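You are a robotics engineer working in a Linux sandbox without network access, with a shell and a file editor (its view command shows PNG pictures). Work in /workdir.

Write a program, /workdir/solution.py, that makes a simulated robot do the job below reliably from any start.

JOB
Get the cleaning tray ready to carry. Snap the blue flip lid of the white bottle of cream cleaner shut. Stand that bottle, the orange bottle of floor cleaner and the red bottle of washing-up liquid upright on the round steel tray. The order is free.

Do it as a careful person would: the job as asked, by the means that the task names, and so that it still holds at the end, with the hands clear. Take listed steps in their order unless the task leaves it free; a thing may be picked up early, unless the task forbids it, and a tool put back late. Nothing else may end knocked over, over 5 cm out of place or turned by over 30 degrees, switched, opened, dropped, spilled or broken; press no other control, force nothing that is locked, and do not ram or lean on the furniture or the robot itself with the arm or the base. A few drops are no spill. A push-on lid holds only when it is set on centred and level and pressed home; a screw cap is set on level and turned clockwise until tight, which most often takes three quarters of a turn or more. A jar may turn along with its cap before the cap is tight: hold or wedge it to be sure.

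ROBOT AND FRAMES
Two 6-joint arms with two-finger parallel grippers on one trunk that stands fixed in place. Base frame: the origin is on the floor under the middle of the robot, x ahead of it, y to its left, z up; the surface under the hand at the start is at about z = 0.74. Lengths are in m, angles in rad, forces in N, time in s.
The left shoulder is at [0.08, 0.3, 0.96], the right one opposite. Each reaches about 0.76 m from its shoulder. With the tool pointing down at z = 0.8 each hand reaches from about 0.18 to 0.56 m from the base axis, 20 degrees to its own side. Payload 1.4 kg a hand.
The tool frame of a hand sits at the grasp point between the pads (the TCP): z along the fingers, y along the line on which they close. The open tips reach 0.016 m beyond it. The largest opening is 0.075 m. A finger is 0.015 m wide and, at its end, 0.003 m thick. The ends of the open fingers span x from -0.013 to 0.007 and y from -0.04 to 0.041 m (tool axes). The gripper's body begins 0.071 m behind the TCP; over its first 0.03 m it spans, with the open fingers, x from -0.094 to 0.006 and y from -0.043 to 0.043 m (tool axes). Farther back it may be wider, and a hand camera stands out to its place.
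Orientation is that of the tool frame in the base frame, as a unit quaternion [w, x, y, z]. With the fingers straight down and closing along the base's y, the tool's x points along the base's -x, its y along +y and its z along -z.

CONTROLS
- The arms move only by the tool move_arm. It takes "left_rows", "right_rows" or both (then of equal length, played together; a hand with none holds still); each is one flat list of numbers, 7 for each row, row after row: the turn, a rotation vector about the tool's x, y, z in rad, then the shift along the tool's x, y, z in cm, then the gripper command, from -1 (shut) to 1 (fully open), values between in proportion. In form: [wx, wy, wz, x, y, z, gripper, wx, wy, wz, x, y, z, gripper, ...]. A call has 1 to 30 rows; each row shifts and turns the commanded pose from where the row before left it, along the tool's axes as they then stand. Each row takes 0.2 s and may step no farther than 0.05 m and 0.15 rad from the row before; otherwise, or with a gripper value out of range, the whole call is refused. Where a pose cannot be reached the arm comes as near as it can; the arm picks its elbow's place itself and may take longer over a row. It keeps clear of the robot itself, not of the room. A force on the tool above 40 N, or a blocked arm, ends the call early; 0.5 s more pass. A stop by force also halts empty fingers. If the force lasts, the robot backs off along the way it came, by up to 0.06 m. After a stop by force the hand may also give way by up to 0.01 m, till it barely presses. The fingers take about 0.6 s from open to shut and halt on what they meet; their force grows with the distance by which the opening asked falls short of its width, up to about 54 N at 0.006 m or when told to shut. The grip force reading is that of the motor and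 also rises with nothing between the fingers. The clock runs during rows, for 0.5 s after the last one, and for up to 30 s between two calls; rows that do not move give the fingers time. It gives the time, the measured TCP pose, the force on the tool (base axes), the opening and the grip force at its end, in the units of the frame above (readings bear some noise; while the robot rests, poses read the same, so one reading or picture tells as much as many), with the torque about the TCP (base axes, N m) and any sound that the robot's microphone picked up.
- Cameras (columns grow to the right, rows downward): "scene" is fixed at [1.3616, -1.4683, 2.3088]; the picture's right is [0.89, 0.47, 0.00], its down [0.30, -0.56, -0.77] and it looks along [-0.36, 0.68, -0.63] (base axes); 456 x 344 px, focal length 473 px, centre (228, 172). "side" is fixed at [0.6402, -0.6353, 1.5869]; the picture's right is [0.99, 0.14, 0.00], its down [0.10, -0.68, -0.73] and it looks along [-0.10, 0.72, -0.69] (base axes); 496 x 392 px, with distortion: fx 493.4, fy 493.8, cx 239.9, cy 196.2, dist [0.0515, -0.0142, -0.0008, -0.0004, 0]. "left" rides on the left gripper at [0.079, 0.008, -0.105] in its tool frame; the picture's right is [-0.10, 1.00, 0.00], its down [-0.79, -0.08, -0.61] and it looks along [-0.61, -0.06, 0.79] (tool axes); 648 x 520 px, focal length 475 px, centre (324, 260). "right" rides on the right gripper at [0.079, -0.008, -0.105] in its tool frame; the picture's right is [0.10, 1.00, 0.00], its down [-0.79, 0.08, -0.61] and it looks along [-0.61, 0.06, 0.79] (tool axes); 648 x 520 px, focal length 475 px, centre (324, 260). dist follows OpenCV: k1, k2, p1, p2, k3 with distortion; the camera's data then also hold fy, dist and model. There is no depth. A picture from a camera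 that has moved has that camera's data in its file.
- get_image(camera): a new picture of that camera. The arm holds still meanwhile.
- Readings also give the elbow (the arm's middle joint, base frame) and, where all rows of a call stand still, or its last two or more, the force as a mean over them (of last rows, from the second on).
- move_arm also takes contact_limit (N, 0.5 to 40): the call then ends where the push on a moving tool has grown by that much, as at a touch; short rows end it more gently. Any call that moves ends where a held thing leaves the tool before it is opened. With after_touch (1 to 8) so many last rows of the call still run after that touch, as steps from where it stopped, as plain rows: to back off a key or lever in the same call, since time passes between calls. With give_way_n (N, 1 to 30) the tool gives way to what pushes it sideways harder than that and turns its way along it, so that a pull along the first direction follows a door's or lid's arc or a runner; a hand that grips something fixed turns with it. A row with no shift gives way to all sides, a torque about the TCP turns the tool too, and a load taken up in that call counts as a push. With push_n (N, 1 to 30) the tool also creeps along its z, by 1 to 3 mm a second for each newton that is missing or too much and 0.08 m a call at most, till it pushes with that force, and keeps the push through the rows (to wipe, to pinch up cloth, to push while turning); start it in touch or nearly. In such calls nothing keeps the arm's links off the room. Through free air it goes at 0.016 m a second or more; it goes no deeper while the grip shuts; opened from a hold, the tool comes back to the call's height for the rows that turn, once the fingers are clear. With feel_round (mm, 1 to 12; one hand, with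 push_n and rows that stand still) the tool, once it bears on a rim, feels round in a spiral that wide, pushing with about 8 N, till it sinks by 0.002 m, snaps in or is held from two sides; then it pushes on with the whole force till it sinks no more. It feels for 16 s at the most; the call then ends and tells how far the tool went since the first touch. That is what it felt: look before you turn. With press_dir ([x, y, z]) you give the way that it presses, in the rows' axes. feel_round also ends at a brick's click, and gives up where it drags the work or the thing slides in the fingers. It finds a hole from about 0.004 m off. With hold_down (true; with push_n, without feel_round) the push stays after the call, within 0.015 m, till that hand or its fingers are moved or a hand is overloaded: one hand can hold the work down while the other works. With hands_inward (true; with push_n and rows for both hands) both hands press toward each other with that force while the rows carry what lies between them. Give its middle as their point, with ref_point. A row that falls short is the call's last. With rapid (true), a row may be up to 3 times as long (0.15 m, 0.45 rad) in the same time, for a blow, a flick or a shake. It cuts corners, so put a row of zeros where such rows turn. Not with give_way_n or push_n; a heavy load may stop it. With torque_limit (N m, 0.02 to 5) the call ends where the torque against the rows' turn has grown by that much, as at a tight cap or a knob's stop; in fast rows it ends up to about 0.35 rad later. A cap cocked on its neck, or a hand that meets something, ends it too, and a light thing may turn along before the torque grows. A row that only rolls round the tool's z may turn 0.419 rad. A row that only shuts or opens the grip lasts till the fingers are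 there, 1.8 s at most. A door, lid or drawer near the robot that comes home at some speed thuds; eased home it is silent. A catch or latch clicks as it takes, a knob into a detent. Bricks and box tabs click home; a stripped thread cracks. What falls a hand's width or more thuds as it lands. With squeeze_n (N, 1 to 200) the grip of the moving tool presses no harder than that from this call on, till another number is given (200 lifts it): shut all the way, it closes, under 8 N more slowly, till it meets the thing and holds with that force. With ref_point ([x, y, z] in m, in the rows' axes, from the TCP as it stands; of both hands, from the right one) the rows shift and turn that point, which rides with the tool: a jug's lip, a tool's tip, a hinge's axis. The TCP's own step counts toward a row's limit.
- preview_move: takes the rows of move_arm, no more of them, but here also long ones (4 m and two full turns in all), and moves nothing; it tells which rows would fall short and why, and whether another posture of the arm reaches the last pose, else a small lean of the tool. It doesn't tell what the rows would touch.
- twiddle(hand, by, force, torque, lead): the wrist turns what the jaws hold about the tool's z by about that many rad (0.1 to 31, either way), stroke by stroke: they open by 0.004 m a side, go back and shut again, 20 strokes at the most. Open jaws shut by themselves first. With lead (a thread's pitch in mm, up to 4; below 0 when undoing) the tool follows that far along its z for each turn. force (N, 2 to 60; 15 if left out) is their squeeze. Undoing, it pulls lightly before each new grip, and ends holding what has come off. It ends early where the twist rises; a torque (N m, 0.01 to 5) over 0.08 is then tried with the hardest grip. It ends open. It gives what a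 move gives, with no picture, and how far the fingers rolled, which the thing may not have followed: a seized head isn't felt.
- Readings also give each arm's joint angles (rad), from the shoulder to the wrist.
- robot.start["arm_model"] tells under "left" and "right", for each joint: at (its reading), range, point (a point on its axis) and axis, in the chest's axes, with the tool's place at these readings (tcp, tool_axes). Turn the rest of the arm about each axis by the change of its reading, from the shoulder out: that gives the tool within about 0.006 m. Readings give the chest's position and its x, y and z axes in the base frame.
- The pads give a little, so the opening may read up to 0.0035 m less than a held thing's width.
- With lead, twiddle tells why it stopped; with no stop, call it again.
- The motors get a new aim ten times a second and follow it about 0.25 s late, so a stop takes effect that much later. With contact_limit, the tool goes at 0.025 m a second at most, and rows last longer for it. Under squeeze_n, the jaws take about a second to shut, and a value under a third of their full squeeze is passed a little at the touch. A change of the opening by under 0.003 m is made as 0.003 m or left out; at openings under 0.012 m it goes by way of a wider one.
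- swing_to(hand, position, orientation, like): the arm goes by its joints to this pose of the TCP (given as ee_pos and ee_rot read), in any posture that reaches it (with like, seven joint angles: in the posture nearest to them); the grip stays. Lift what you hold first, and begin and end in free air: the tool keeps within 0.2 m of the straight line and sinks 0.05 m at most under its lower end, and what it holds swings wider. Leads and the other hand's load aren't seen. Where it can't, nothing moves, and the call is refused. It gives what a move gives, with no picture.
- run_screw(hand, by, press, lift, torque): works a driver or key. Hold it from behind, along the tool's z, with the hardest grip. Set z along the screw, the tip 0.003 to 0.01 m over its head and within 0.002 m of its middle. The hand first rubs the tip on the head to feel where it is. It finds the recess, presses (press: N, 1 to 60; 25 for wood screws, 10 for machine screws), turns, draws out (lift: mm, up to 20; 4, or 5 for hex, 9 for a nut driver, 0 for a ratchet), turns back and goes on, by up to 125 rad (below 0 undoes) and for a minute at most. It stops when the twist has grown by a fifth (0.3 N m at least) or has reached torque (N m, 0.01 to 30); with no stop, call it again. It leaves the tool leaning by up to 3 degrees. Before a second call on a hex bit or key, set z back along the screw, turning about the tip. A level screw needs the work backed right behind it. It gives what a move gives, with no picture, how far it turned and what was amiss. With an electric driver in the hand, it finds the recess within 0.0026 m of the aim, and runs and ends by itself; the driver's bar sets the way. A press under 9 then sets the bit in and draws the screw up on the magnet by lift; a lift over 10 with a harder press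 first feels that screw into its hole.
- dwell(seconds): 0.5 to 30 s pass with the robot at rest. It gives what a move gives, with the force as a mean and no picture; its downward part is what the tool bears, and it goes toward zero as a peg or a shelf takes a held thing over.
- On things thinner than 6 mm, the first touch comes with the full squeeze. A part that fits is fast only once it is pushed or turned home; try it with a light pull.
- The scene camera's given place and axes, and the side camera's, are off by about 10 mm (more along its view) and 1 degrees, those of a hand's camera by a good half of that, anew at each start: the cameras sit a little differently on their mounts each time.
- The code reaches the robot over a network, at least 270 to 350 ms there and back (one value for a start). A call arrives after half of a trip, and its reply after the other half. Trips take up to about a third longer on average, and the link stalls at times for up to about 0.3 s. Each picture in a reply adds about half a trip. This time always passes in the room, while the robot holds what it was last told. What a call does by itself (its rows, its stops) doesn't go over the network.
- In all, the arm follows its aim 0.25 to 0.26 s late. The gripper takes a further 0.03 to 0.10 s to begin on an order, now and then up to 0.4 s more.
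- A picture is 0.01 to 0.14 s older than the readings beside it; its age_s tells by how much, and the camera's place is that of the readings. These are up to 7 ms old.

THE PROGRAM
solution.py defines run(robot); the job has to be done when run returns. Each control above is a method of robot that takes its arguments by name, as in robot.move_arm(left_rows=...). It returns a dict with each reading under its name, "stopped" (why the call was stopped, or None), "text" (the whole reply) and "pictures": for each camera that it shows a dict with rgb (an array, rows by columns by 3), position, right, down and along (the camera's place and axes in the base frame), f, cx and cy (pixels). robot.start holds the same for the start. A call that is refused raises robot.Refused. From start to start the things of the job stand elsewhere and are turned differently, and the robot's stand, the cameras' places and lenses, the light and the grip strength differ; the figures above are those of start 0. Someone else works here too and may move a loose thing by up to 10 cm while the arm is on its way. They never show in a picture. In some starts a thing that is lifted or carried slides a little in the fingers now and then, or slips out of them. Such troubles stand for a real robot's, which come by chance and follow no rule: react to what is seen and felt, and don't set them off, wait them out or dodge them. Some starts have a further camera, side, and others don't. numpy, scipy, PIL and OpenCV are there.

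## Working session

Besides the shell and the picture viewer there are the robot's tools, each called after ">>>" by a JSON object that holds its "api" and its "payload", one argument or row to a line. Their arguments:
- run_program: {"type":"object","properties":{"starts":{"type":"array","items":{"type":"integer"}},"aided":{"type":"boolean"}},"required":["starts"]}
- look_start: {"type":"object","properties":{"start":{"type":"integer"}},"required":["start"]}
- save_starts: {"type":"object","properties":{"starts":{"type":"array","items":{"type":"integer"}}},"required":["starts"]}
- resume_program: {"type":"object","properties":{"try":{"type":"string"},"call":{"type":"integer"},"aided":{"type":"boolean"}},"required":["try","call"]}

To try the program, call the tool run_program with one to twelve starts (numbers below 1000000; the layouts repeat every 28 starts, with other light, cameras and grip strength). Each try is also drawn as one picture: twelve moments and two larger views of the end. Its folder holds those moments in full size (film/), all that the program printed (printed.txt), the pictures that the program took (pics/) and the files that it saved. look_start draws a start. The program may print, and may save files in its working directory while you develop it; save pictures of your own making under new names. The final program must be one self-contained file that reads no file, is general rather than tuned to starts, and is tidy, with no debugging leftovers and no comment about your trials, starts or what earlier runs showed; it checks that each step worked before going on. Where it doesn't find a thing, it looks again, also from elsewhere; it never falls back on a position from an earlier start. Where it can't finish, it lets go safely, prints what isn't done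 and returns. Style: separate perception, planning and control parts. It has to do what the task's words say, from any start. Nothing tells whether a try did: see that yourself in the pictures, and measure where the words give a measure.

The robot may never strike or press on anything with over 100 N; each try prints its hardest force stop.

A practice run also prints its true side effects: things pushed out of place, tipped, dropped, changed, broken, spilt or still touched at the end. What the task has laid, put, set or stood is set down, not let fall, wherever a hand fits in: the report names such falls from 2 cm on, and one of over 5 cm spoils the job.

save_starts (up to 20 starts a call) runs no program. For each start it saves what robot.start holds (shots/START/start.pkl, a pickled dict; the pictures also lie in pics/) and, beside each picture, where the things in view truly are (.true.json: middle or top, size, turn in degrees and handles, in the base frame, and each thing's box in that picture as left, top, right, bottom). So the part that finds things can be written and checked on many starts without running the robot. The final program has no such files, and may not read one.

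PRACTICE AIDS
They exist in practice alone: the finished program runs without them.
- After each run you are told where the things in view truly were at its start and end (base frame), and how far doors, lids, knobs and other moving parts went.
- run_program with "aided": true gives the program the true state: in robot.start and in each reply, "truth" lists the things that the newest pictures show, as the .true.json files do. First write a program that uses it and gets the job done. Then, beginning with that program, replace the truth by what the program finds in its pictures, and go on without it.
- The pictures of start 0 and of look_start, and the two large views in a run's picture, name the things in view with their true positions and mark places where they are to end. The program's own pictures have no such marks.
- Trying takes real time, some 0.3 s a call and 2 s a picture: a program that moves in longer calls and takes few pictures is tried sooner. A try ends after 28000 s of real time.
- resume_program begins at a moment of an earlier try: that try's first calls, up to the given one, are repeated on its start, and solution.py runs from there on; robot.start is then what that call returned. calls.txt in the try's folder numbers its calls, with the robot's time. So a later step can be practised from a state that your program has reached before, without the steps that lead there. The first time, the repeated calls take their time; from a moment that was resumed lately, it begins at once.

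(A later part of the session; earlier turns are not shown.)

```bash
cd /workdir && cat src/c_*.py
```

```text
# ======================================================================================
# Perception: pictures and outlines
# ======================================================================================

PAINTS = ("white", "orange", "red", "blue", "dark", "steel")
DIRECTIONS = 8
CHANCE = 0.2   # the evidence that an outline point finds at a wrong place
MOUNT_SPREAD = np.r_[[0.005] * 3, [0.009] * 3]


def paint_likeness(rgb):
    """For colours in 0..1, how well each fits each paint (last axis, in the order of PAINTS)."""
    hsv = cv2.cvtColor(np.ascontiguousarray(rgb, np.float32), cv2.COLOR_RGB2HSV)
    hue, saturation, value = wrap(hsv[..., 0] - 90, 360) + 90, hsv[..., 1], hsv[..., 2]
    lit = ramp(value, 0.05, 0.15)
    return np.stack([ramp(saturation, 0.5, 0.3) * ramp(value, 0.15, 0.3),
                     ramp(hue, 8, 15) * ramp(hue, 55, 45) * ramp(saturation, 0.3, 0.55) * lit,
                     ramp(hue, -25, -15) * ramp(hue, 20, 12) * ramp(saturation, 0.3, 0.55) * lit,
                     ramp(hue, 185, 200) * ramp(hue, 270, 250) * ramp(saturation, 0.15, 0.35) * ramp(value, 0.02, 0.08),
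                     ramp(value, 0.8, 0.55) * ramp(saturation, 0.6, 0.4),
                     np.ones_like(value)], -1).astype(np.float32)


@dataclass(frozen=True)
class ArmState:
    joints: np.ndarray
    gap: float


class View:
    """A picture with the place and the axes (right, down, along) of its camera."""

    def __init__(self, camera, picture, arms):
        self.camera, self.arms = camera, arms
        self.focal, self.centre = float(picture["f"]), np.array([picture["cx"], picture["cy"]], float) - 0.5
        rgb = np.asarray(picture["rgb"])[..., :3].astype(np.float32) / 255
        self.size = np.array(rgb.shape[1::-1])
        self.filled = np.ones(rgb.shape[:2], np.uint8)
        if picture.get("dist") is not None:
            rgb = self._straighten(rgb, picture)
        self.rgb = cv2.GaussianBlur(rgb, (0, 0), 0.6)
        axes = np.array([picture["right"], picture["down"], picture["along"]], float).T
        self.told_position, self.told_axes = np.array(picture["position"], float), Rotation.from_matrix(axes).as_matrix()
        self.position, self.axes = self.told_position, self.told_axes
        self.usable = self.filled
        self.slack = np.zeros(7)   # this picture's own shift and turn of the hand, and swelling of outlines
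        self.reduced = {}

    def _straighten(self, rgb, picture):
        ideal = np.array([[self.focal, 0, self.centre[0]], [0, self.focal, self.centre[1]], [0, 0, 1]])
        real = ideal.copy()
        real[1, 1] = picture.get("fy", self.focal)
        maps = cv2.initUndistortRectifyMap(real, np.array(picture["dist"], float), None, ideal,
                                           tuple(int(n) for n in self.size), cv2.CV_32FC1)
        self.filled = cv2.remap(self.filled, *maps, cv2.INTER_NEAREST)
        return cv2.remap(rgb, *maps, cv2.INTER_CUBIC, borderMode=cv2.BORDER_REPLICATE).clip(0, 1)

    def depth(self, points):
        return (points - self.position) @ self.axes[:, 2]

    def project(self, points):
        local = (points - self.position) @ self.axes
        return self.centre + self.focal * local[..., :2] / np.maximum(local[..., 2:], 0.01)

    def may_show(self, point, radius):
        local = (point - self.position) @ self.axes
        half = np.maximum(self.centre, self.size - self.centre) / self.focal
        return local[2] > 0 and bool(np.all(np.abs(local[:2]) - half * local[2] < radius * np.hypot(1, half)))

    def shows(self, pixels):
        column, row = np.moveaxis(np.rint(np.clip(pixels, 0, self.size - 1)).astype(int), -1, 0)
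        inside = (column > 2) & (row > 2) & (column < self.size[0] - 3) & (row < self.size[1] - 3)
        return inside & (self.usable[row, column] > 0)

    def sample(self, pixels):
        return cv2.remap(self.rgb, pixels.astype(np.float32), None, cv2.INTER_LINEAR, borderMode=cv2.BORDER_REPLICATE)

    def shrink_for(self, depth, grain):
        """The factor that makes a pixel about as large as the grain (m) at that depth."""
        return min((1, 2, 3, 4, 6, 8), key=lambda k: abs(np.log(k * max(depth, 0.1) / (grain * self.focal))))

    def layers(self, shrink):
        """Edge strength for each direction and likeness to each paint, in a smaller picture."""
        if shrink not in self.reduced:
            rgb = cv2.resize(self.rgb, None, fx=1 / shrink, fy=1 / shrink, interpolation=cv2.INTER_AREA)
            dx, dy = (cv2.Sobel(rgb, cv2.CV_32F, *order, scale=1 / 8) for order in ((1, 0), (0, 1)))
            angles = np.arange(DIRECTIONS) * np.pi / DIRECTIONS
            slope = np.stack([length(dx * np.cos(a) + dy * np.sin(a)) for a in angles], -1).astype(np.float32)
            steepest = slope.max(-1, keepdims=True)
            noise = 0.006 + 0.02 * rgb.mean(-1, keepdims=True)
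            edges = (slope / (steepest + 1e-6)) ** 8 * steepest ** 2 / (steepest ** 2 + noise ** 2)
            self.reduced[shrink] = edges, paint_likeness(rgb)
        return self.reduced[shrink]

    def evidence(self, pixels, normals, paints, shrink):
        """For outline points, 0..1: is there an edge of that direction with that paint inside it?"""
        edges, likeness = self.layers(shrink)
        limit = np.array(edges.shape[1::-1]) - 1

        def cell(offset):
            index = np.rint(np.clip((pixels + 0.5) / shrink - 0.5 + offset * normals, 0, limit)).astype(np.intp)
            return index[..., 1], index[..., 0]

        direction = np.rint(azimuth_of(normals) * DIRECTIONS / np.pi).astype(np.intp) % DIRECTIONS
        return edges[(*cell(0), direction)] * likeness[(*cell(-1.6), paints)]


@dataclass
class Outline:
    """Points on the visible outline of a thing, with the outward normals in the picture."""
    points: np.ndarray
    pixels: np.ndarray
    normals: np.ndarray
    paints: np.ndarray
    on_lid: np.ndarray

    def __len__(self):
        return len(self.points)

    def __getitem__(self, chosen):
        return Outline(*(column[chosen] for column in vars(self).values()))

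    @staticmethod
    def join(outlines):
        return Outline(*map(np.concatenate, zip(*(vars(outline).values() for outline in outlines))))


class Polygon:
    """The picture of a convex piece."""

    def __init__(self, view, points):
        pixels = view.project(points)
        order = cv2.convexHull(pixels.astype(np.float32), returnPoints=False)[:, 0]
        self.points, self.corners = points[order], pixels[order]
        sides = np.roll(self.corners, -1, 0) - self.corners
        self.lengths = length(sides) + 1e-9
        self.normals = sides[:, ::-1] * [1, -1] / self.lengths[:, None]

    def distance(self, pixels):
        return (pixels @ self.normals.T - dot(self.corners, self.normals)).max(1)

    def outline(self, view, spacing, paint, on_lid=False):
        ends = np.cumsum(self.lengths)
        count = int(np.clip(ends[-1] / spacing, 4, 400))
        along = (np.arange(count) + 0.5) * ends[-1] / count
        side = np.searchsorted(ends, along)
        share = ((ends[side] - along) / self.lengths[side])[:, None]
        points = share * self.points[side] + (1 - share) * np.roll(self.points, -1, 0)[side]
        return Outline(points, view.project(points), self.normals[side],
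                       np.full(count, PAINTS.index(paint)), np.full(count, on_lid))


BODY_PIECES = {name: loft(bottle.body) for name, bottle in BOTTLES.items()}
CAP_PIECES = {name: loft(bottle.cap) for name, bottle in BOTTLES.items()}
MIDDLE = {name: UP * (0.12 if name in BOTTLES else 0.02) for name in THINGS}


def clear_of(polygons, pixels, margin):
    clear = np.ones(len(pixels), bool)
    for polygon in polygons:
        clear &= polygon.distance(pixels) > margin
    return clear


def figure(view, name, pose, spacing):
    """The polygons that a thing covers, and its outline with a point about every so many metres."""
    step = max(2.0, spacing * view.focal / max(view.depth(pose.place(MIDDLE[name])), 0.25))
    if name == "tray":
        return [], Outline.join([Polygon(view, pose.place(circle)).outline(view, 1.5 * step, "steel")
                                 for circle in TRAY_RINGS])
    bottle = BOTTLES[name]
    lid = lid_pieces(pose.lid) if name == "white" else []
    body, cap, lid = ([Polygon(view, pose.place(piece)) for piece in pieces]
                      for pieces in (BODY_PIECES[name], CAP_PIECES[name], lid))
    top = cap + lid
    lower = Outline.join([polygon.outline(view, step, bottle.paint) for polygon in body])
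    upper = Outline.join([polygon.outline(view, step / 2, bottle.cap_paint, polygon in lid) for polygon in top])
    lower = lower[clear_of(body, lower.pixels + 0.1 * lower.normals, 0) & clear_of(top, lower.pixels, 1)]
    alike = top + body if bottle.cap_paint == bottle.paint else top
    upper = upper[clear_of(alike, upper.pixels + 0.1 * upper.normals, 0)]
    return body + top, Outline.join([lower, upper])


def behind_tray_wall(view, tray, points):
    rim = tray.origin[2] + TRAY_HEIGHT
    share = (rim - points[:, 2]) / np.maximum(view.position[2] - points[:, 2], 1e-3)
    crossing = points + share[:, None] * (view.position - points)
    inside, crosses_inside = (length((p - tray.origin)[:, :2]) < TRAY_RADIUS for p in (points, crossing))
    return (points[:, 2] < rim - 0.002) & (inside != crosses_inside)


def outlines(view, poses, spacing=0.006):
    """The outline of each thing in the picture, less what the other things or the robot hide."""
    figures = {name: figure(view, name, pose, spacing) for name, pose in poses.items()
               if view.may_show(pose.place(MIDDLE[name]), 0.16)}
    found = {}
    for name, (_, outline) in figures.items():
        outline = outline[view.shows(outline.pixels) & (view.depth(outline.points) > 0.05)]
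        away = length(((outline.points if name == "tray" else poses[name].origin) - view.position)[..., :2])
        seen = np.ones(len(outline), bool)
        if "tray" in poses:
            seen &= ~behind_tray_wall(view, poses["tray"], outline.points)
        for other, (polygons, _) in figures.items():
            if other != name:
                in_front = away < length((poses[other].origin - view.position)[:2])
                seen &= in_front | clear_of(polygons, outline.pixels, 2.5)
        if seen.sum() >= 8:
            found[name] = outline[seen]
    return found


def find_edges(view, outline, reach, sheen=0.0):
    """For each outline point, how far out the picture's edge lies (px) and how clear it is (0..1).
    A glossy rim may hide the paint over the width of its sheen (px)."""
    step = max(0.5, reach / 8)
    depth, deeper = (int(np.ceil(max(2.0, width) / step)) for width in (0, sheen))
    offsets = np.arange(-int(reach / step) - deeper, int(reach / step) + depth + 1) * step
    line = outline.pixels[:, None] + offsets[:, None] * outline.normals[:, None]
    tangents = outline.normals[:, None, ::-1] * [-1, 1]
    before, middle, after = (view.sample(line + shift * tangents) for shift in (-1.2, 0, 1.2))
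    colour = (before + middle + after) / 3
    slope, skew = length(np.gradient(colour, step, axis=1)), length(after - before) / 2.4
    likeness = np.take_along_axis(paint_likeness(colour), outline.paints[:, None, None], 2)[..., 0]
    noise = 0.006 + 0.02 * colour.mean(-1)
    painted = np.maximum(np.roll(likeness, depth, 1), 0.85 * np.roll(likeness, deeper, 1))
    clear = slope ** 2 / (slope ** 2 + noise ** 2 + 4 * skew ** 2) * painted
    clear *= (slope >= np.roll(slope, 1, 1)) & (slope > np.roll(slope, -1, 1)) & (np.abs(offsets) <= reach)
    contrast = 1 + np.roll(likeness, depth, 1) - np.roll(likeness, -depth, 1)
    best = np.argmax(clear * contrast * np.sqrt(slope) * np.exp(-(offsets / reach) ** 2), 1).clip(1, len(offsets) - 2)
    rows = np.arange(len(best))
    low, peak, high = (slope[rows, best + k] for k in (-1, 0, 1))
    fraction = np.clip((high - low) / np.maximum(2 * (2 * peak - low - high), 1e-9), -0.5, 0.5)
    return offsets[best] + fraction * step, clear[rows, best]


def best_shift(view, outline, span, grain=0.003):
    """The shift within the span (px) that lays an outline best on the picture.
    Gives the offsets along its normals, how sure that is (0..1), and the shift's step (px)."""
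    depth = np.median(view.depth(outline.points))
    shrink = max(view.shrink_for(depth, grain), view.shrink_for(view.focal, span / 20))
    steps = shrink * np.arange(-np.ceil(span / shrink), np.ceil(span / shrink) + 1)
    shifts = np.stack(np.meshgrid(steps, steps), -1).reshape(-1, 2)
    sparse = outline[::len(outline) // 200 + 1]
    pixels = sparse.pixels + shifts[:, None]
    evidence = view.evidence(pixels, sparse.normals, sparse.paints, shrink)
    score = ((evidence - CHANCE) * view.shows(pixels)).mean(1) - 0.04 * (length(shifts) / span) ** 2
    return outline.normals @ shifts[score.argmax()], ramp(score.max(), 0.05, 0.25), shrink


def scan_table(views, name, guesses, low, high, tolerance):
    """Slides each guessed pose over a patch of the table. Gives the pose that fits best."""
    step, tile = 0.006, 25
    xs, ys = (np.arange(low[k], high[k] + step, step) for k in (0, 1))
    places = np.stack([*np.meshgrid(xs, ys, indexing="ij"), np.zeros((len(xs), len(ys)))], -1)
    scores = np.zeros((len(views), len(guesses), len(xs), len(ys)), np.float32)
    for (v, view), i, j in itertools.product(enumerate(views), range(0, len(xs), tile), range(0, len(ys), tile)):
        patch = places[i:i + tile, j:j + tile]
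        centre = patch.mean((0, 1))
        middle = centre + guesses[0].place(MIDDLE[name])
        if not view.may_show(middle, 0.15):
            continue
        shrink = view.shrink_for(view.depth(middle), step)
        if name in BOTTLES and not paint_near(view, middle, BOTTLES[name].hallmark, shrink):
            continue
        for g, guess in enumerate(guesses):
            outline = figure(view, name, replace(guess, origin=guess.origin + centre), 0.013)[1]
            pixels = view.project(outline.points + (patch - centre)[:, :, None])
            evidence = view.evidence(pixels, outline.normals, outline.paints, shrink)
            scores[v, g, i:i + tile, j:j + tile] = ((evidence - CHANCE) * view.shows(pixels)).mean(-1)
    reach = int(round(tolerance / step))
    disc = cv2.getStructuringElement(cv2.MORPH_ELLIPSE, (2 * reach + 1,) * 2)
    total = np.array([[cv2.dilate(layer, disc) for layer in layers] for layers in scores]).sum(0)
    total += 0.1 * scores.sum(0)
    g, i, j = np.unravel_index(total.argmax(), total.shape)
    return replace(guesses[g], origin=guesses[g].origin + places[i, j])


def paint_near(view, point, paint, shrink):
    likeness = view.layers(shrink)[1][..., PAINTS.index(paint)]
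    radius = 0.22 * view.focal / max(view.depth(point), 0.1)
    (left, top), (right, bottom) = ((view.project(point) + [[-radius], [radius]]) / shrink).clip(0, 1e4).astype(int)
    return np.count_nonzero(likeness[top:bottom, left:right] > 0.5) > 5


def finger_outlines(view, gap):
    """The outline of the front part of each finger, for a view whose camera is given in the tool frame."""
    pieces = finger_pieces(gap)
    for finger in (pieces[:2], pieces[2:]):
        polygons = [Polygon(view, piece) for piece in finger]
        outline = Outline.join([polygon.outline(view, 4, "dark") for polygon in polygons])
        yield outline[view.shows(outline.pixels) & (outline.points[:, 2] > -0.025)
                      & clear_of(polygons, outline.pixels + outline.normals, 0)]


def find_mount(views):
    """How far a hand's camera sits off its told mount (shift and turn, tool axes), from its open fingers."""
    view = copy.copy(views[0])
    view.rgb = np.max([other.rgb for other in views], 0)   # the dark fingers stay, all else turns bright
    view.reduced = {}
    state = view.arms[view.camera]
    told = forward(BASE[view.camera], state.joints)[0].inverse() @ Pose(view.told_position, view.told_axes)

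    def aim(error):
        view.position, view.axes = told.origin + error[:3], turn(error[3:]) @ told.axes
        return view

    def misfit(error):
        moved = dot(aim(error).project(outline.points) - outline.pixels, outline.normals)
        return np.r_[0.3 * weights * np.arcsinh(moved - offsets), error / MOUNT_SPREAD]

    error = np.zeros(6)
    for reach in (60, 25, 8, 5, 3):
        fingers = list(finger_outlines(aim(error), state.gap))
        outline = Outline.join(fingers)
        if reach > 10:
            offsets, weights = np.concatenate([best_shift(view, finger, reach, 0.0005)[0] for finger in fingers]), 0.5
        else:
            offsets, weights = find_edges(view, outline, reach)
        error = least_squares(misfit, error, x_scale=MOUNT_SPREAD).x
    return error if np.mean(weights * (np.abs(offsets) < 1.5)) > 0.4 else None
```

```bash
cd /workdir && cat src/d_*.py
```

```text
# ======================================================================================
# Perception: where things are
# ======================================================================================

def about(point):
    """Takes a shift and a turn about the point to the same motion told about the origin."""
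    change = np.eye(6)
    change[:3, 3:] = np.cross(point, np.eye(3)).T
    return change


def around(pose, radius):
    return pose.origin - radius, pose.origin + radius


def spread(shift, rise, tilt, yaw, lid=0.0):
    """Standard deviations of a pose (m and degrees)."""
    return np.r_[shift, shift, rise, np.radians([tilt, tilt, yaw, lid])] + 1e-5


ROUGHLY_FOUND = spread(0.025, 0.002, 0.3, 25, 3)
JUST_FOUND = spread(0.01, 0.003, 0.3, 12, 3)
DRIFT = spread(0.001, 0, 0, 1, 1)
SET_DOWN = spread(0.005, 0.002, 2, 4, 2)
DROPPED = spread(0.015, 0.003, 2, 12, 2)
IN_HAND = spread(0.008, 0.008, 2.5, 4, 2)
LID_MOVED = spread(0.002, 0.001, 1, 2, 10)
UPRIGHT, FALLEN = 0.06, 1.2   # tilts
STRAY = 0.35   # how far a lost thing may have got

# A hand's error: lasting offsets of its joints, its sag and its tool, then a shift and a turn that change with the posture.
POSTURE_SPREAD = np.r_[[0.004] * 3, [0.012] * 3]
HAND_SPREAD = np.r_[[0.025] * 6, 0.04, [0.003] * 3, POSTURE_SPREAD]
HAND_BENT = np.r_[np.zeros(10), POSTURE_SPREAD]


class Belief:
    """The things' poses and the errors of cameras and hands, kept by an iterated Kalman filter."""

    CAMERA_SPREAD = np.r_[[0.008] * 3, [0.011] * 3]
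    HAND_SLACK = np.r_[[0.002] * 3, [0.007] * 3, 0.3]
    CAMERA_SLACK = np.r_[[0.0002] * 3, [0.0002] * 3, 0.3]
    SURE, CONVINCING, CREDIBLE = 0.55, 0.42, 0.32   # shares of an outline that lie on edges of the pictures

    def __init__(self, fixed_cameras):
        spreads = {**dict.fromkeys(fixed_cameras, self.CAMERA_SPREAD), **dict.fromkeys(HANDS, HAND_SPREAD),
                   **dict.fromkeys(THINGS, JUST_FOUND)}
        ends = np.cumsum([len(values) for values in spreads.values()])
        self.block = {key: slice(end - len(spreads[key]), end) for key, end in zip(spreads, ends)}
        self.covariance = np.diag(np.concatenate(list(spreads.values())) ** 2)
        self.errors = np.zeros(ends[-1])
        self.mounts = {hand: np.zeros(6) for hand in HANDS}
        self.poses, self.lost, self.postures = {}, frozenset(), dict.fromkeys(HANDS, 0.0)
        self.support, self.sight = {}, {}

    def copy(self):
        twin = copy.copy(self)
        twin.covariance, twin.errors, twin.poses = self.covariance.copy(), self.errors.copy(), dict(self.poses)
        return twin

    def put(self, name, pose, deviations):
        block = self.block[name]
        self.poses[name], self.lost = pose, self.lost - {name}
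        self.covariance[block] = self.covariance[:, block] = 0
        self.covariance[block, block] = np.diag(deviations ** 2)

    def loosen(self, name, deviations):
        self.covariance[self.block[name], self.block[name]] += np.diag(deviations ** 2)

    # -- cameras and hands

    def _hand_error(self, view):
        """The told tool pose, its believed shift and turn, and how these depend on the hand's unknowns."""
        tool, points, directions = forward(BASE[view.camera], view.arms[view.camera].joints)
        model = np.zeros((6, len(HAND_SPREAD)))
        model[:3, :6], model[3:, :6] = 0.2 * np.cross(directions, tool.origin - points).T, directions.T
        model[3:, 6] = directions[1] * (length((points[3] - points[0])[:2]) - 0.2)   # sag with the reach
        model[:3, 7:10] = model[:3, 10:13] = model[3:, 13:] = tool.axes
        return tool, 0.06 * model[:, 6] + model @ self.errors[self.block[view.camera]] + view.slack[:6], model

    def _take_postures(self, arms):
        """Lets the changing part of each hand's error fade, the more the farther its arm has moved."""
        for hand, state in arms.items():
            kept, part = np.exp(-0.7 * length(state.joints - self.postures[hand])), slice(self.block[hand].stop - 6, self.block[hand].stop)
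            self.errors[part] *= kept
            self.covariance[part] *= kept
            self.covariance[:, part] *= kept
            self.loosen(hand, np.sqrt(1 - kept ** 2) * HAND_BENT)
        self.postures = {hand: state.joints for hand, state in arms.items()}

    def tool_pose(self, view):
        """Where the hand that took a picture really was."""
        told, error, _ = self._hand_error(view)
        return Pose(told.origin + error[:3], turn(error[3:]) @ told.axes)

    def aim(self, view):
        """Sets a view's camera to its believed pose. Gives how that moves with its errors and with its slack."""
        if view.camera in HANDS:
            (tool, error, model), mount = self._hand_error(view), self.mounts[view.camera]
            pivot, turned = tool.origin, turn(tool.axes @ mount[3:]) @ view.told_axes
            offset = view.told_position + tool.axes @ mount[:3] - pivot
        else:
            pivot, offset, turned = view.told_position, np.zeros(3), view.told_axes
            error, model = self.errors[self.block[view.camera]] + view.slack[:6], np.eye(6)
        view.position, view.axes = pivot + error[:3] + turn(error[3:]) @ offset, turn(error[3:]) @ turned
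        return about(pivot) @ model, about(pivot)

    def mask_robot(self, view):
        self.aim(view)
        covered = np.zeros_like(view.filled)
        for hand, state in view.arms.items():
            if hand == view.camera:
                for piece in finger_pieces(state.gap) + [PALM]:
                    corners = np.rint(Polygon(view, self.tool_pose(view).place(piece)).corners).astype(np.int32)
                    cv2.fillConvexPoly(covered, corners, 1)
                    cv2.polylines(covered, [corners], True, 1, 13)
                continue
            centres, radii = arm_spheres(BASE[hand], state.joints, state.gap)
            for pixel, depth, radius in zip(view.project(centres), view.depth(centres), radii):
                if depth > 0.08:
                    size = int((radius + 0.004) * view.focal / depth)
                    cv2.circle(covered, tuple(int(n) for n in pixel), size, 1, -1)
        view.usable = view.filled & (1 - covered)

    # -- fitting

    def _slack_spread(self, view):
        return self.HAND_SLACK if view.camera in HANDS else self.CAMERA_SLACK

    def _slopes(self, view, name, outline, own, size):
        """How far (px) each outline point moves outward per unit of each unknown."""
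        local = (outline.points - view.position) @ view.axes
        pull = np.c_[outline.normals, -dot(outline.normals, local[:, :2]) / local[:, 2]]
        pull = pull * (view.focal / local[:, 2:]) @ view.axes.T
        wrench = np.c_[pull, np.cross(outline.points, pull)]
        pose, (by_error, by_slack) = self.poses[name], self.aim(view)
        on_hinge = np.cross(outline.points - pose.place(LID_PIVOT), pull) @ -pose.axes[:, 0]
        slopes = np.zeros((len(outline), size))
        slopes[:, self.block[name]] = np.c_[wrench @ about(pose.origin), on_hinge * outline.on_lid]
        slopes[:, self.block[view.camera]] = -wrench @ by_error
        slopes[:, own] = np.c_[-wrench @ by_slack, np.full(len(outline), name != "tray")]
        return slopes

    def _move(self, views, step):
        self.errors += step[:len(self.errors)]
        for name, pose in self.poses.items():
            change = step[self.block[name]]
            self.poses[name] = Pose(pose.origin + change[:3], turn(change[3:6]) @ pose.axes,
                                    max(0.0, pose.lid + change[6]))
        for view, slack in zip(views, step[len(self.errors):].reshape(-1, 7)):
            view.slack = view.slack + slack
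            self.aim(view)

    def _measure(self, view, stage, own, covariance):
        """For each thing in a view: slopes, offsets to the picture, weights, and the offsets' grain (px)."""
        seen = outlines(view, {name: pose for name, pose in self.poses.items() if name not in self.lost})
        slopes = {name: self._slopes(view, name, outline, own, len(covariance)) for name, outline in seen.items()}
        doubt = {name: np.sqrt(dot(rows @ covariance, rows).max()) for name, rows in slopes.items()}
        for name, outline in seen.items():
            if stage is None:
                offsets, weights, shrink = best_shift(view, outline, np.clip(3 * doubt[name], 4, 60))
                weights, grain = 0.2 * weights, shrink
            else:
                scale = view.focal / np.median(view.depth(outline.points))
                reach = stage * max(1.0, scale / 900)
                offsets, weights = find_edges(view, outline, reach, 0.004 * scale)
                offsets = offsets - view.slack[6] * (name != "tray")
                grain = np.hypot(max(0.5, reach / 4), 0.0004 * scale)
            yield (name, view.camera), slopes[name], offsets, weights * np.ones(len(outline)), grain

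    def fit(self, views, slides=2):
        """Takes in new pictures: first slides whole outlines into place, then snaps them to ever nearer edges."""
        size = len(self.errors)
        for view in views:
            view.slack = np.zeros(7)
            self.mask_robot(view)
        covariance = block_diag(self.covariance, *(np.diag(self._slack_spread(view) ** 2) for view in views))
        prior, moved = np.linalg.inv(covariance), np.zeros(len(covariance))
        for stage in [None] * slides + [6, 6, 4, 4, 3, 2.5]:
            found = [item for k, view in enumerate(views)
                     for item in self._measure(view, stage, slice(size + 7 * k, size + 7 * k + 7), covariance)]
            if not found:
                break
            slopes, offsets, weights = (np.concatenate([item[k] for item in found]) for k in (1, 2, 3))
            grain = np.concatenate([np.full(len(item[2]), item[4]) for item in found])
            step = np.zeros(len(prior))
            for leniency in (4, 2, 1, 1):
                trust = 0.2 * weights / (grain ** 2 + ((offsets - slopes @ step) / leniency) ** 2)
                information = prior + slopes.T @ (slopes * trust[:, None])
                step = np.linalg.solve(information, slopes.T @ (trust * offsets) - prior @ moved)
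            moved += step
            self._move(views, step)
            covariance = np.linalg.inv(information)
        self.covariance = covariance[:size, :size]
        self.sight = {key: sum(len(item[2]) for item in found if key in item[0]) for key in self.block}
        self.support = {key: sum(np.sum(weights * (np.abs(offsets - rows @ step) < 2 * grain))
                                 for keys, rows, offsets, weights, grain in found if key in keys) / max(count, 1)
                        for key, count in self.sight.items()}
        return self

    # -- searching

    def _guesses(self, name, turns, fallen=False):
        """Poses of a thing that stands or lies on the table at the origin, so many for each half turn."""
        lid = self.poses[name].lid if name in self.poses else LID_AJAR * (name == "white")
        if name not in BOTTLES:
            return [Pose.standing(TABLE * UP)]
        angles = np.arange(2 * turns if fallen or lid > LID_NEARLY_SHUT else turns) * np.pi / turns
        if not fallen:
            return [Pose.standing(TABLE * UP, yaw, lid) for yaw in angles]
        return [Pose((TABLE + half) * UP - MIDDLE[name][2] * along, np.stack([x, np.cross(along, x), along], -1), lid)
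                for along in heading(angles)
                for half, x in ((BOTTLES[name].half_width, np.cross(UP, along)), (BOTTLES[name].half_length, UP))]

    def _search(self, views, name, guesses, area, tolerance):
        for view in views:
            self.mask_robot(view)
        return scan_table(views, name, guesses, *area, tolerance)

    def _reconsider(self, views, names, radius, slides):
        """Seeks the named things anew around where they seem to be, and takes the poses that fit better."""
        best = self.copy().fit(views, slides)
        self._prefer(views, slides, best, {
            name: best._search(views, name, best._guesses(name, 9), around(best.poses[name], radius), 0.006)
            for name in names})

    def _prefer(self, views, slides, best, rivals):
        """Takes over those of the rival poses that fit better than the best so far."""
        for name, pose in rivals.items():
            rival = self.copy()
            rival.put(name, pose, JUST_FOUND)
            if rival.fit(views, slides).support[name] > max(best.support[name] + 0.03, self.CONVINCING):
                self.put(name, pose, JUST_FOUND)
                best = rival

    def discover(self, views, area=None):
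        """Finds all things standing in an area, or else the lost ones near where they were, standing or fallen."""
        earlier = self.copy()
        areas = dict.fromkeys(THINGS, area) if area else {name: around(self.poses[name], STRAY) for name in sorted(self.lost)}
        bottles = [name for name in areas if name in BOTTLES]
        self._take_postures(views[-1].arms)
        fallen = {name: self._search(views, name, self._guesses(name, 18, True), areas[name], 0.012)
                  for name in bottles if not area}
        for name in areas:
            self.put(name, self._search(views, name, self._guesses(name, 3), areas[name], 0.04), ROUGHLY_FOUND)
        self._reconsider(views, bottles, 0.02, 4)
        if fallen:
            self._prefer(views, 4, self.copy().fit(views, 4), fallen)
        self._accept(views, 4, self.copy().fit(views, 4))
        self.poses.update({name: pose for name, pose in earlier.poses.items() if name in self.lost})

    def follow(self, views, held=None):
        """Takes in new pictures. What has left its place is sought in the neighbourhood."""
        for name in THINGS:
            self.loosen(name, DRIFT)
        self._take_postures(views[0].arms)
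        trial = self.copy().fit(views)
        leaning = {name for name, pose in trial.poses.items() if UPRIGHT < pose.tilt < FALLEN}
        doubtful = (trial.doubtful(THINGS, self.CONVINCING) | leaning - self.lost) - {held}
        if doubtful:
            self._reconsider(views, sorted(doubtful), 0.13, 2)
            trial = self.copy().fit(views)
        for hand in sorted(trial.doubtful(HANDS, self.SURE)):
            rival = self.copy()
            rival.loosen(hand, 2 * HAND_BENT)
            if rival.fit(views, 3).support[hand] > trial.support[hand] + 0.06:
                self.loosen(hand, 2 * HAND_BENT)
                trial = rival
        self._accept(views, 2, trial)

    def _accept(self, views, slides, trial):
        """Takes over a trial fit, less the things that it does not bear out: those count as lost."""
        if trial.doubtful(THINGS, self.CREDIBLE):
            self.lost |= trial.doubtful(THINGS, self.CREDIBLE)
            trial = self.copy().fit(views, slides)
        vars(self).update(vars(trial))

    def has_moved(self, name, earlier):
        now, then = self.poses[name], earlier.poses[name]
        return (name in self.lost - earlier.lost or length(now.origin - then.origin) > 0.012
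                or name in BOTTLES and length(turn_of(now.axes @ then.axes.T)) > 0.25)

    def doubtful(self, keys, least):
        """Those of the things or cameras that should have shown much in the last pictures, but have too little support."""
        return {key for key in keys if self.sight[key] > 40 and self.support[key] < least}
```

```bash
cd /workdir && sed -n 1,260p src/e_*.py
```

```text
# ======================================================================================
# Planning: clearances
# ======================================================================================

class Trouble(Exception):
    """A step cannot be planned, or did not go as planned."""


class Slip(Trouble):
    def __init__(self):
        super().__init__("the bottle slipped out")


def profile(bottle):
    """Heights, half lengths and half widths of a hull that only narrows upward."""
    heights, lengths, widths = np.array([section[:3] for section in bottle.body + bottle.cap]).T / 1000
    levels = np.linspace(0, heights[-1], 26)
    return levels, *(np.maximum.accumulate(np.interp(levels - 0.006, heights, size)[::-1])[::-1]
                     for size in (lengths, widths))


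PROFILES = {name: profile(bottle) for name, bottle in BOTTLES.items()}


def worry(margin, comfort):
    """0 for a comfortable margin, 1 for none, and steeply more below that."""
    return np.maximum(1 - margin / comfort, 0) ** 3


def gap_to_bottle(name, pose, spheres):
    centres, radii = spheres
    x, y, z = np.moveaxis((centres - pose.origin[..., None, :]) @ pose.axes, -1, 0)
    levels, lengths, widths = PROFILES[name]
    width = np.interp(z, levels, widths)
    beside = np.sqrt(np.maximum(np.abs(x) - np.interp(z, levels, lengths) + width, 0) ** 2 + y ** 2) - width
    beyond = np.maximum(z - levels[-1], -z)
    distance = np.where((beside > 0) & (beyond > 0), np.sqrt(beside ** 2 + beyond ** 2), np.maximum(beside, beyond))
    if pose.lid > LID_NEARLY_SHUT:
        middle = pose.place(lid_pieces(pose.lid)[0].mean(0))
        distance = np.minimum(distance, length(centres - middle[..., None, :]) - 0.02)
    return (distance - radii).min(-1)


def gap_to_shelf(spheres):
    centres, radii = spheres
    outside = np.stack([centres[..., 0], np.abs(centres[..., 1]), centres[..., 2]], -1) - SHELF_CORNER
    return (length(np.maximum(outside, 0)) + np.minimum(outside.max(-1), 0) - radii).min(-1)


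def gap_to_idle_arm(stance, hand, spheres):
    """An arm at its lookout is taken as a thick upright wall from its base to its hand."""
    centres, radii = spheres
    span = (stance[:3] + 0.05 * heading(stance[3]) - BASE[hand])[:2]
    relative = (centres - BASE[hand])[..., :2]
    along = np.clip(relative @ span / (span @ span), 0, 1)
    return (length(relative - along[..., None] * span) - 0.07 - radii).min(-1)


def footprint(name, pose):
    """Three spheres in a row that make up a bottle's cross-section."""
    bottle = BOTTLES[name]
    return pose.place([[k * (bottle.half_length - bottle.half_width), 0, 0.01] for k in (-1, 0, 1)]), bottle.half_width


def radial_span(name, pose, tray):
    """The least and the greatest distance of a bottle's foot from the tray's axis."""
    centres, radius = footprint(name, pose)
    away = length((centres - tray.origin)[..., :2])
    return away.min(-1) - radius, away.max(-1) + radius


def ground_under(name, pose, tray):
    """The height of the table or of the tray's floor under a bottle; None if it is over the tray's wall."""
    nearest, farthest = radial_span(name, pose, tray)
    return TABLE if nearest > TRAY_RADIUS else TABLE + FLOOR_HEIGHT if farthest < FLOOR_RADIUS + 0.015 else None


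def reach_out(base, stance, gap, load=0.0):
    """The spheres of an arm in a stance, and the worry about its reach, its joints' stops and the robot's own body."""
    tool = Pose.of_stance(stance)
    joints, spare = inverse(base, tool)
    command = joints + lead_for(base, joints, load * UP) if load else joints
    room = np.minimum(np.minimum(joints, command) - JOINT_LOW, JOINT_HIGH - np.maximum(joints, command))
    room[..., 2] = JOINT_HIGH[2] - joints[..., 2]
    spheres = arm_spheres(base, joints, gap)
    return spheres, (worry(spare + 0.001, 0.02 + 0.00012 * max(load, 0) ** 2) + worry(room.min(-1) - 0.02, 0.2)
                     + worry(gap_to_shelf(spheres) - 0.01, 0.03) + worry(length(tool.place(HAND_CAMERA) - base) - 0.105, 0.05))


class Worktop:
    """The part of the table that is known to be there: what the things spanned when first seen."""

    def __init__(self, poses):
        points = [poses[name].origin for name in BOTTLES] + list(poses["tray"].place(TRAY_RINGS[1][::4]))
        self.corners = cv2.convexHull(np.array(points, np.float32)[:, :2].copy())[:, 0]
        sides = np.roll(self.corners, -1, 0) - self.corners
        self.normals = sides[:, ::-1] * [1, -1] / length(sides)[:, None]
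        self.low, self.high = self.corners.min(0), self.corners.max(0)

    def inset(self, points):
        return (dot(self.corners, self.normals) - points[..., :2] @ self.normals.T).min(-1)


def evolve(cost, low, high, size, rounds, seeds=()):
    """Differential evolution over a box. Gives the best genes and their cost."""
    rng = np.random.default_rng(0)
    genes = rng.uniform(low, high, (size, len(low)))
    genes[:len(seeds)] = np.reshape(seeds, (-1, len(low)))
    values = cost(genes)
    for _ in range(rounds):
        first, second = genes[rng.integers(size, size=(2, size))]
        leader = genes[np.argsort(values)[rng.integers(size // 8, size=size)]]
        mutant = genes + rng.uniform(0.3, 0.9, (size, 1)) * (leader - genes + first - second)
        trial = np.where(rng.random(genes.shape) < rng.uniform(0.2, 1.2, (size, 1)), mutant, genes).clip(low, high)
        tried = cost(trial)
        better = tried < values
        genes[better], values[better] = trial[better], tried[better]
    return genes[values.argmin()], values.min()


# ======================================================================================
# Planning: which bottle goes where, and how it is held
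# ======================================================================================

OPEN_TO_TAKE, OPEN_TO_LEAVE = 0.026, 0.016   # the fingers' opening beyond a cap's width
STEEPEST_GRIP = 0.8
RELAY_COST = 0.5
DETOUR_COSTS = 0.3, 0.08   # where a bottle is in the straight way of the arm, or of its load


def base_of(side):
    return np.where(np.asarray(side)[..., None] > 0, BASE["left"], BASE["right"])


def hand_of(side):
    return "left" if side > 0 else "right"


def bearing(base, point):
    return azimuth_of(point - base)


def stance_at(point, azimuth, pitch):
    return np.stack(np.broadcast_arrays(*np.moveaxis(point, -1, 0), azimuth, pitch), -1)


def grip_stance(name, pose, azimuth, pitch):
    return stance_at(pose.place(BOTTLES[name].grip_height * UP), azimuth, pitch)


def backed_off(stance, back=0.04, up=0.015):
    return stance_at(stance[..., :3] - back * heading(stance[..., 3]) + up * UP, stance[..., 3], stance[..., 4])


def raised(stance, height):
    return backed_off(stance, 0, height)


def distrust(failures, side, stance):
    """The worry about a stance that resembles ones in which a step has gone wrong."""
    return sum(0.25 * (side * SIDE[hand] > 0) * np.exp(-length((stance - failed) / [0.05, 0.05, 0.05, 0.3, 0.25]) ** 2)
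               for hand, failed in failures)


def ease_of_taking(name, poses, base, stance):
    """The worry about taking a bottle in a stance: for the arm alone, and for each other bottle as it stands."""
    bottle = BOTTLES[name]
    (at, own), (before, _) = (reach_out(base, where, bottle.grip_width + OPEN_TO_TAKE, bottle.weight)
                              for where in (stance, backed_off(stance)))
    both = np.concatenate([at[0], before[0]], -2), np.tile(at[1], 2)
    own = own + 0.03 * wrap(stance[..., 3] - bearing(base, stance[..., :3])) ** 2
    if poses[name].lid > LID_NEARLY_SHUT:
        own = own + 2 * np.sin(stance[..., 3] - poses[name].yaw - np.pi / 2) ** 2 \
            + 3 * (np.sin(stance[..., 3] - poses[name].yaw) < 0)
    return own, {other: worry(gap_to_bottle(other, poses[other], both), 0.02) for other in BOTTLES if other != name}


class Transfer:
    """A bottle taken by a hand and stood at a goal; or arrays of candidates for that."""

    def __init__(self, name, poses, side, goal, pick_azimuth, place_azimuth, pitch):
        self.name, self.side, self.goal = name, side, goal
        self.pick = grip_stance(name, poses[name], pick_azimuth, pitch)
        self.place = grip_stance(name, goal, place_azimuth, pitch)
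        bottle, base = BOTTLES[name], base_of(side)
        self.pick_worry, self.pick_crowding = ease_of_taking(name, poses, base, self.pick)
        self.spheres, own = reach_out(base, raised(self.place, 0.012), bottle.grip_width + OPEN_TO_LEAVE, bottle.weight)
        self.place_worry = own + 0.05 * wrap(place_azimuth - bearing(base, goal.origin)) ** 2 + 0.1 * (pitch - 0.35) ** 2
        self.footprint = footprint(name, goal)
        between = raised(np.linspace(self.pick, self.place, 5)[1:-1], 0.025)
        arm = arm_spheres(base, inverse(base, Pose.of_stance(between))[0], bottle.grip_width)
        load = between[..., None, :3] - bottle.grip_height * UP, 0.04
        for other in self.pick_crowding:
            self.pick_crowding[other] = self.pick_crowding[other] + sum(
                cost * ramp(gap_to_bottle(other, poses[other], body).min(0), 0.02, -0.04)
                for body, cost in zip((arm, load), DETOUR_COSTS))

    @property
    def taking_worry(self):
        return self.pick_worry + sum(self.pick_crowding.values())

    def crowding(self, other, pose, comfort=0.024):
        """The worry about standing the bottle at its goal while another one has that pose."""
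        return worry(gap_to_bottle(other, pose, self.spheres), 0.02) + worry(gap_to_bottle(other, pose, self.footprint), comfort)


def delivery(name, poses, genes):
    """The transfer onto the tray for the genes: slot x and y, yaw, the hand's swivel, its pitch, and which hand."""
    x, y, yaw, swivel, pitch, side = np.moveaxis(genes, -1, 0)
    foot = poses["tray"].origin + np.stack([x, y, FLOOR_HEIGHT + 0 * x], -1)
    place, straight = bearing(base_of(side), foot) + swivel, bearing(base_of(side), poses[name].origin)
    pick = straight + wrap(place - (yaw - poses[name].yaw) - straight, np.pi)
    goal = Pose.standing(foot, poses[name].yaw + place - pick)
    return Transfer(name, poses, side, goal, pick, place, pitch)


DELIVERY_LOW = np.array([-0.08, -0.08, -np.pi, -0.8, 0.0, -1])
DELIVERY_HIGH = np.array([0.08, 0.08, np.pi, 0.8, STEEPEST_GRIP, 1])


def plan_deliveries(poses, waiting, relays, failures, earlier):
    """Slots and an order for the waiting bottles. Gives each one's genes, the first one,
    whether that must be stood somewhere else on the way, and the plan's cost."""
    side, swivel, pitch = (grid.ravel() for grid in np.meshgrid((-1, 1), np.linspace(-1.2, 1.2, 17), np.linspace(0, STEEPEST_GRIP, 7)))
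    grips = {name: grip_stance(name, poses[name], bearing(base_of(side), poses[name].origin) + swivel, pitch)
             for name in waiting}
    access = {name: ease_of_taking(name, poses, base_of(side), grips[name]) for name in waiting}
    orders = list(itertools.permutations(waiting))

    def pick_costs(move, gone):
        own, crowding = access[move.name]
        standing = [other for other in crowding if other not in gone]
        direct = move.pick_worry + distrust(failures, move.side, move.pick) + sum(move.pick_crowding[other] for other in standing)
        easiest = np.min(own + distrust(failures, side, grips[move.name]) + sum(crowding[other] for other in standing))
        return direct, easiest + RELAY_COST * (1 + relays[move.name] + 0.4 * len(standing))

    def costs(genes):
        moves = {name: delivery(name, poses, genes[..., 6 * k:6 * k + 6]) for k, name in enumerate(waiting)}
        pairs = [(name, other) for name in waiting for other in BOTTLES if other != name]
        before = {(name, other): moves[name].crowding(other, poses[other]) for name, other in pairs}
        after = {(name, other): moves[name].crowding(other, moves[other].goal) for name, other in pairs if other in moves}
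        alone = sum(move.place_worry + distrust(failures, move.side, move.place)
                    + worry(FLOOR_RADIUS + 0.005 - radial_span(name, move.goal, poses["tray"])[1], 0.018)
                    for name, move in moves.items())
        totals = []
        for order in orders:
            gone = {name: order[:k] for k, name in enumerate(order)}
            totals.append(alone + sum(np.minimum(*pick_costs(moves[name], gone[name])) for name in order)
                          + sum((after if other in gone[name] else before)[name, other] for name, other in pairs))
        return np.array(totals)

    seeds = [np.concatenate([earlier[name] for name in waiting])] if earlier.keys() >= set(waiting) else []
    genes, cost = evolve(lambda genes: costs(genes).min(0), np.tile(DELIVERY_LOW, len(waiting)),
                         np.tile(DELIVERY_HIGH, len(waiting)), 25 * len(waiting), 100 * len(waiting), seeds)
    plan = dict(zip(waiting, genes.reshape(-1, 6)))
    first = orders[costs(genes).argmin()][0]
    direct, relayed = pick_costs(delivery(first, poses, plan[first]), ())
    return plan, first, relayed < direct, cost
```

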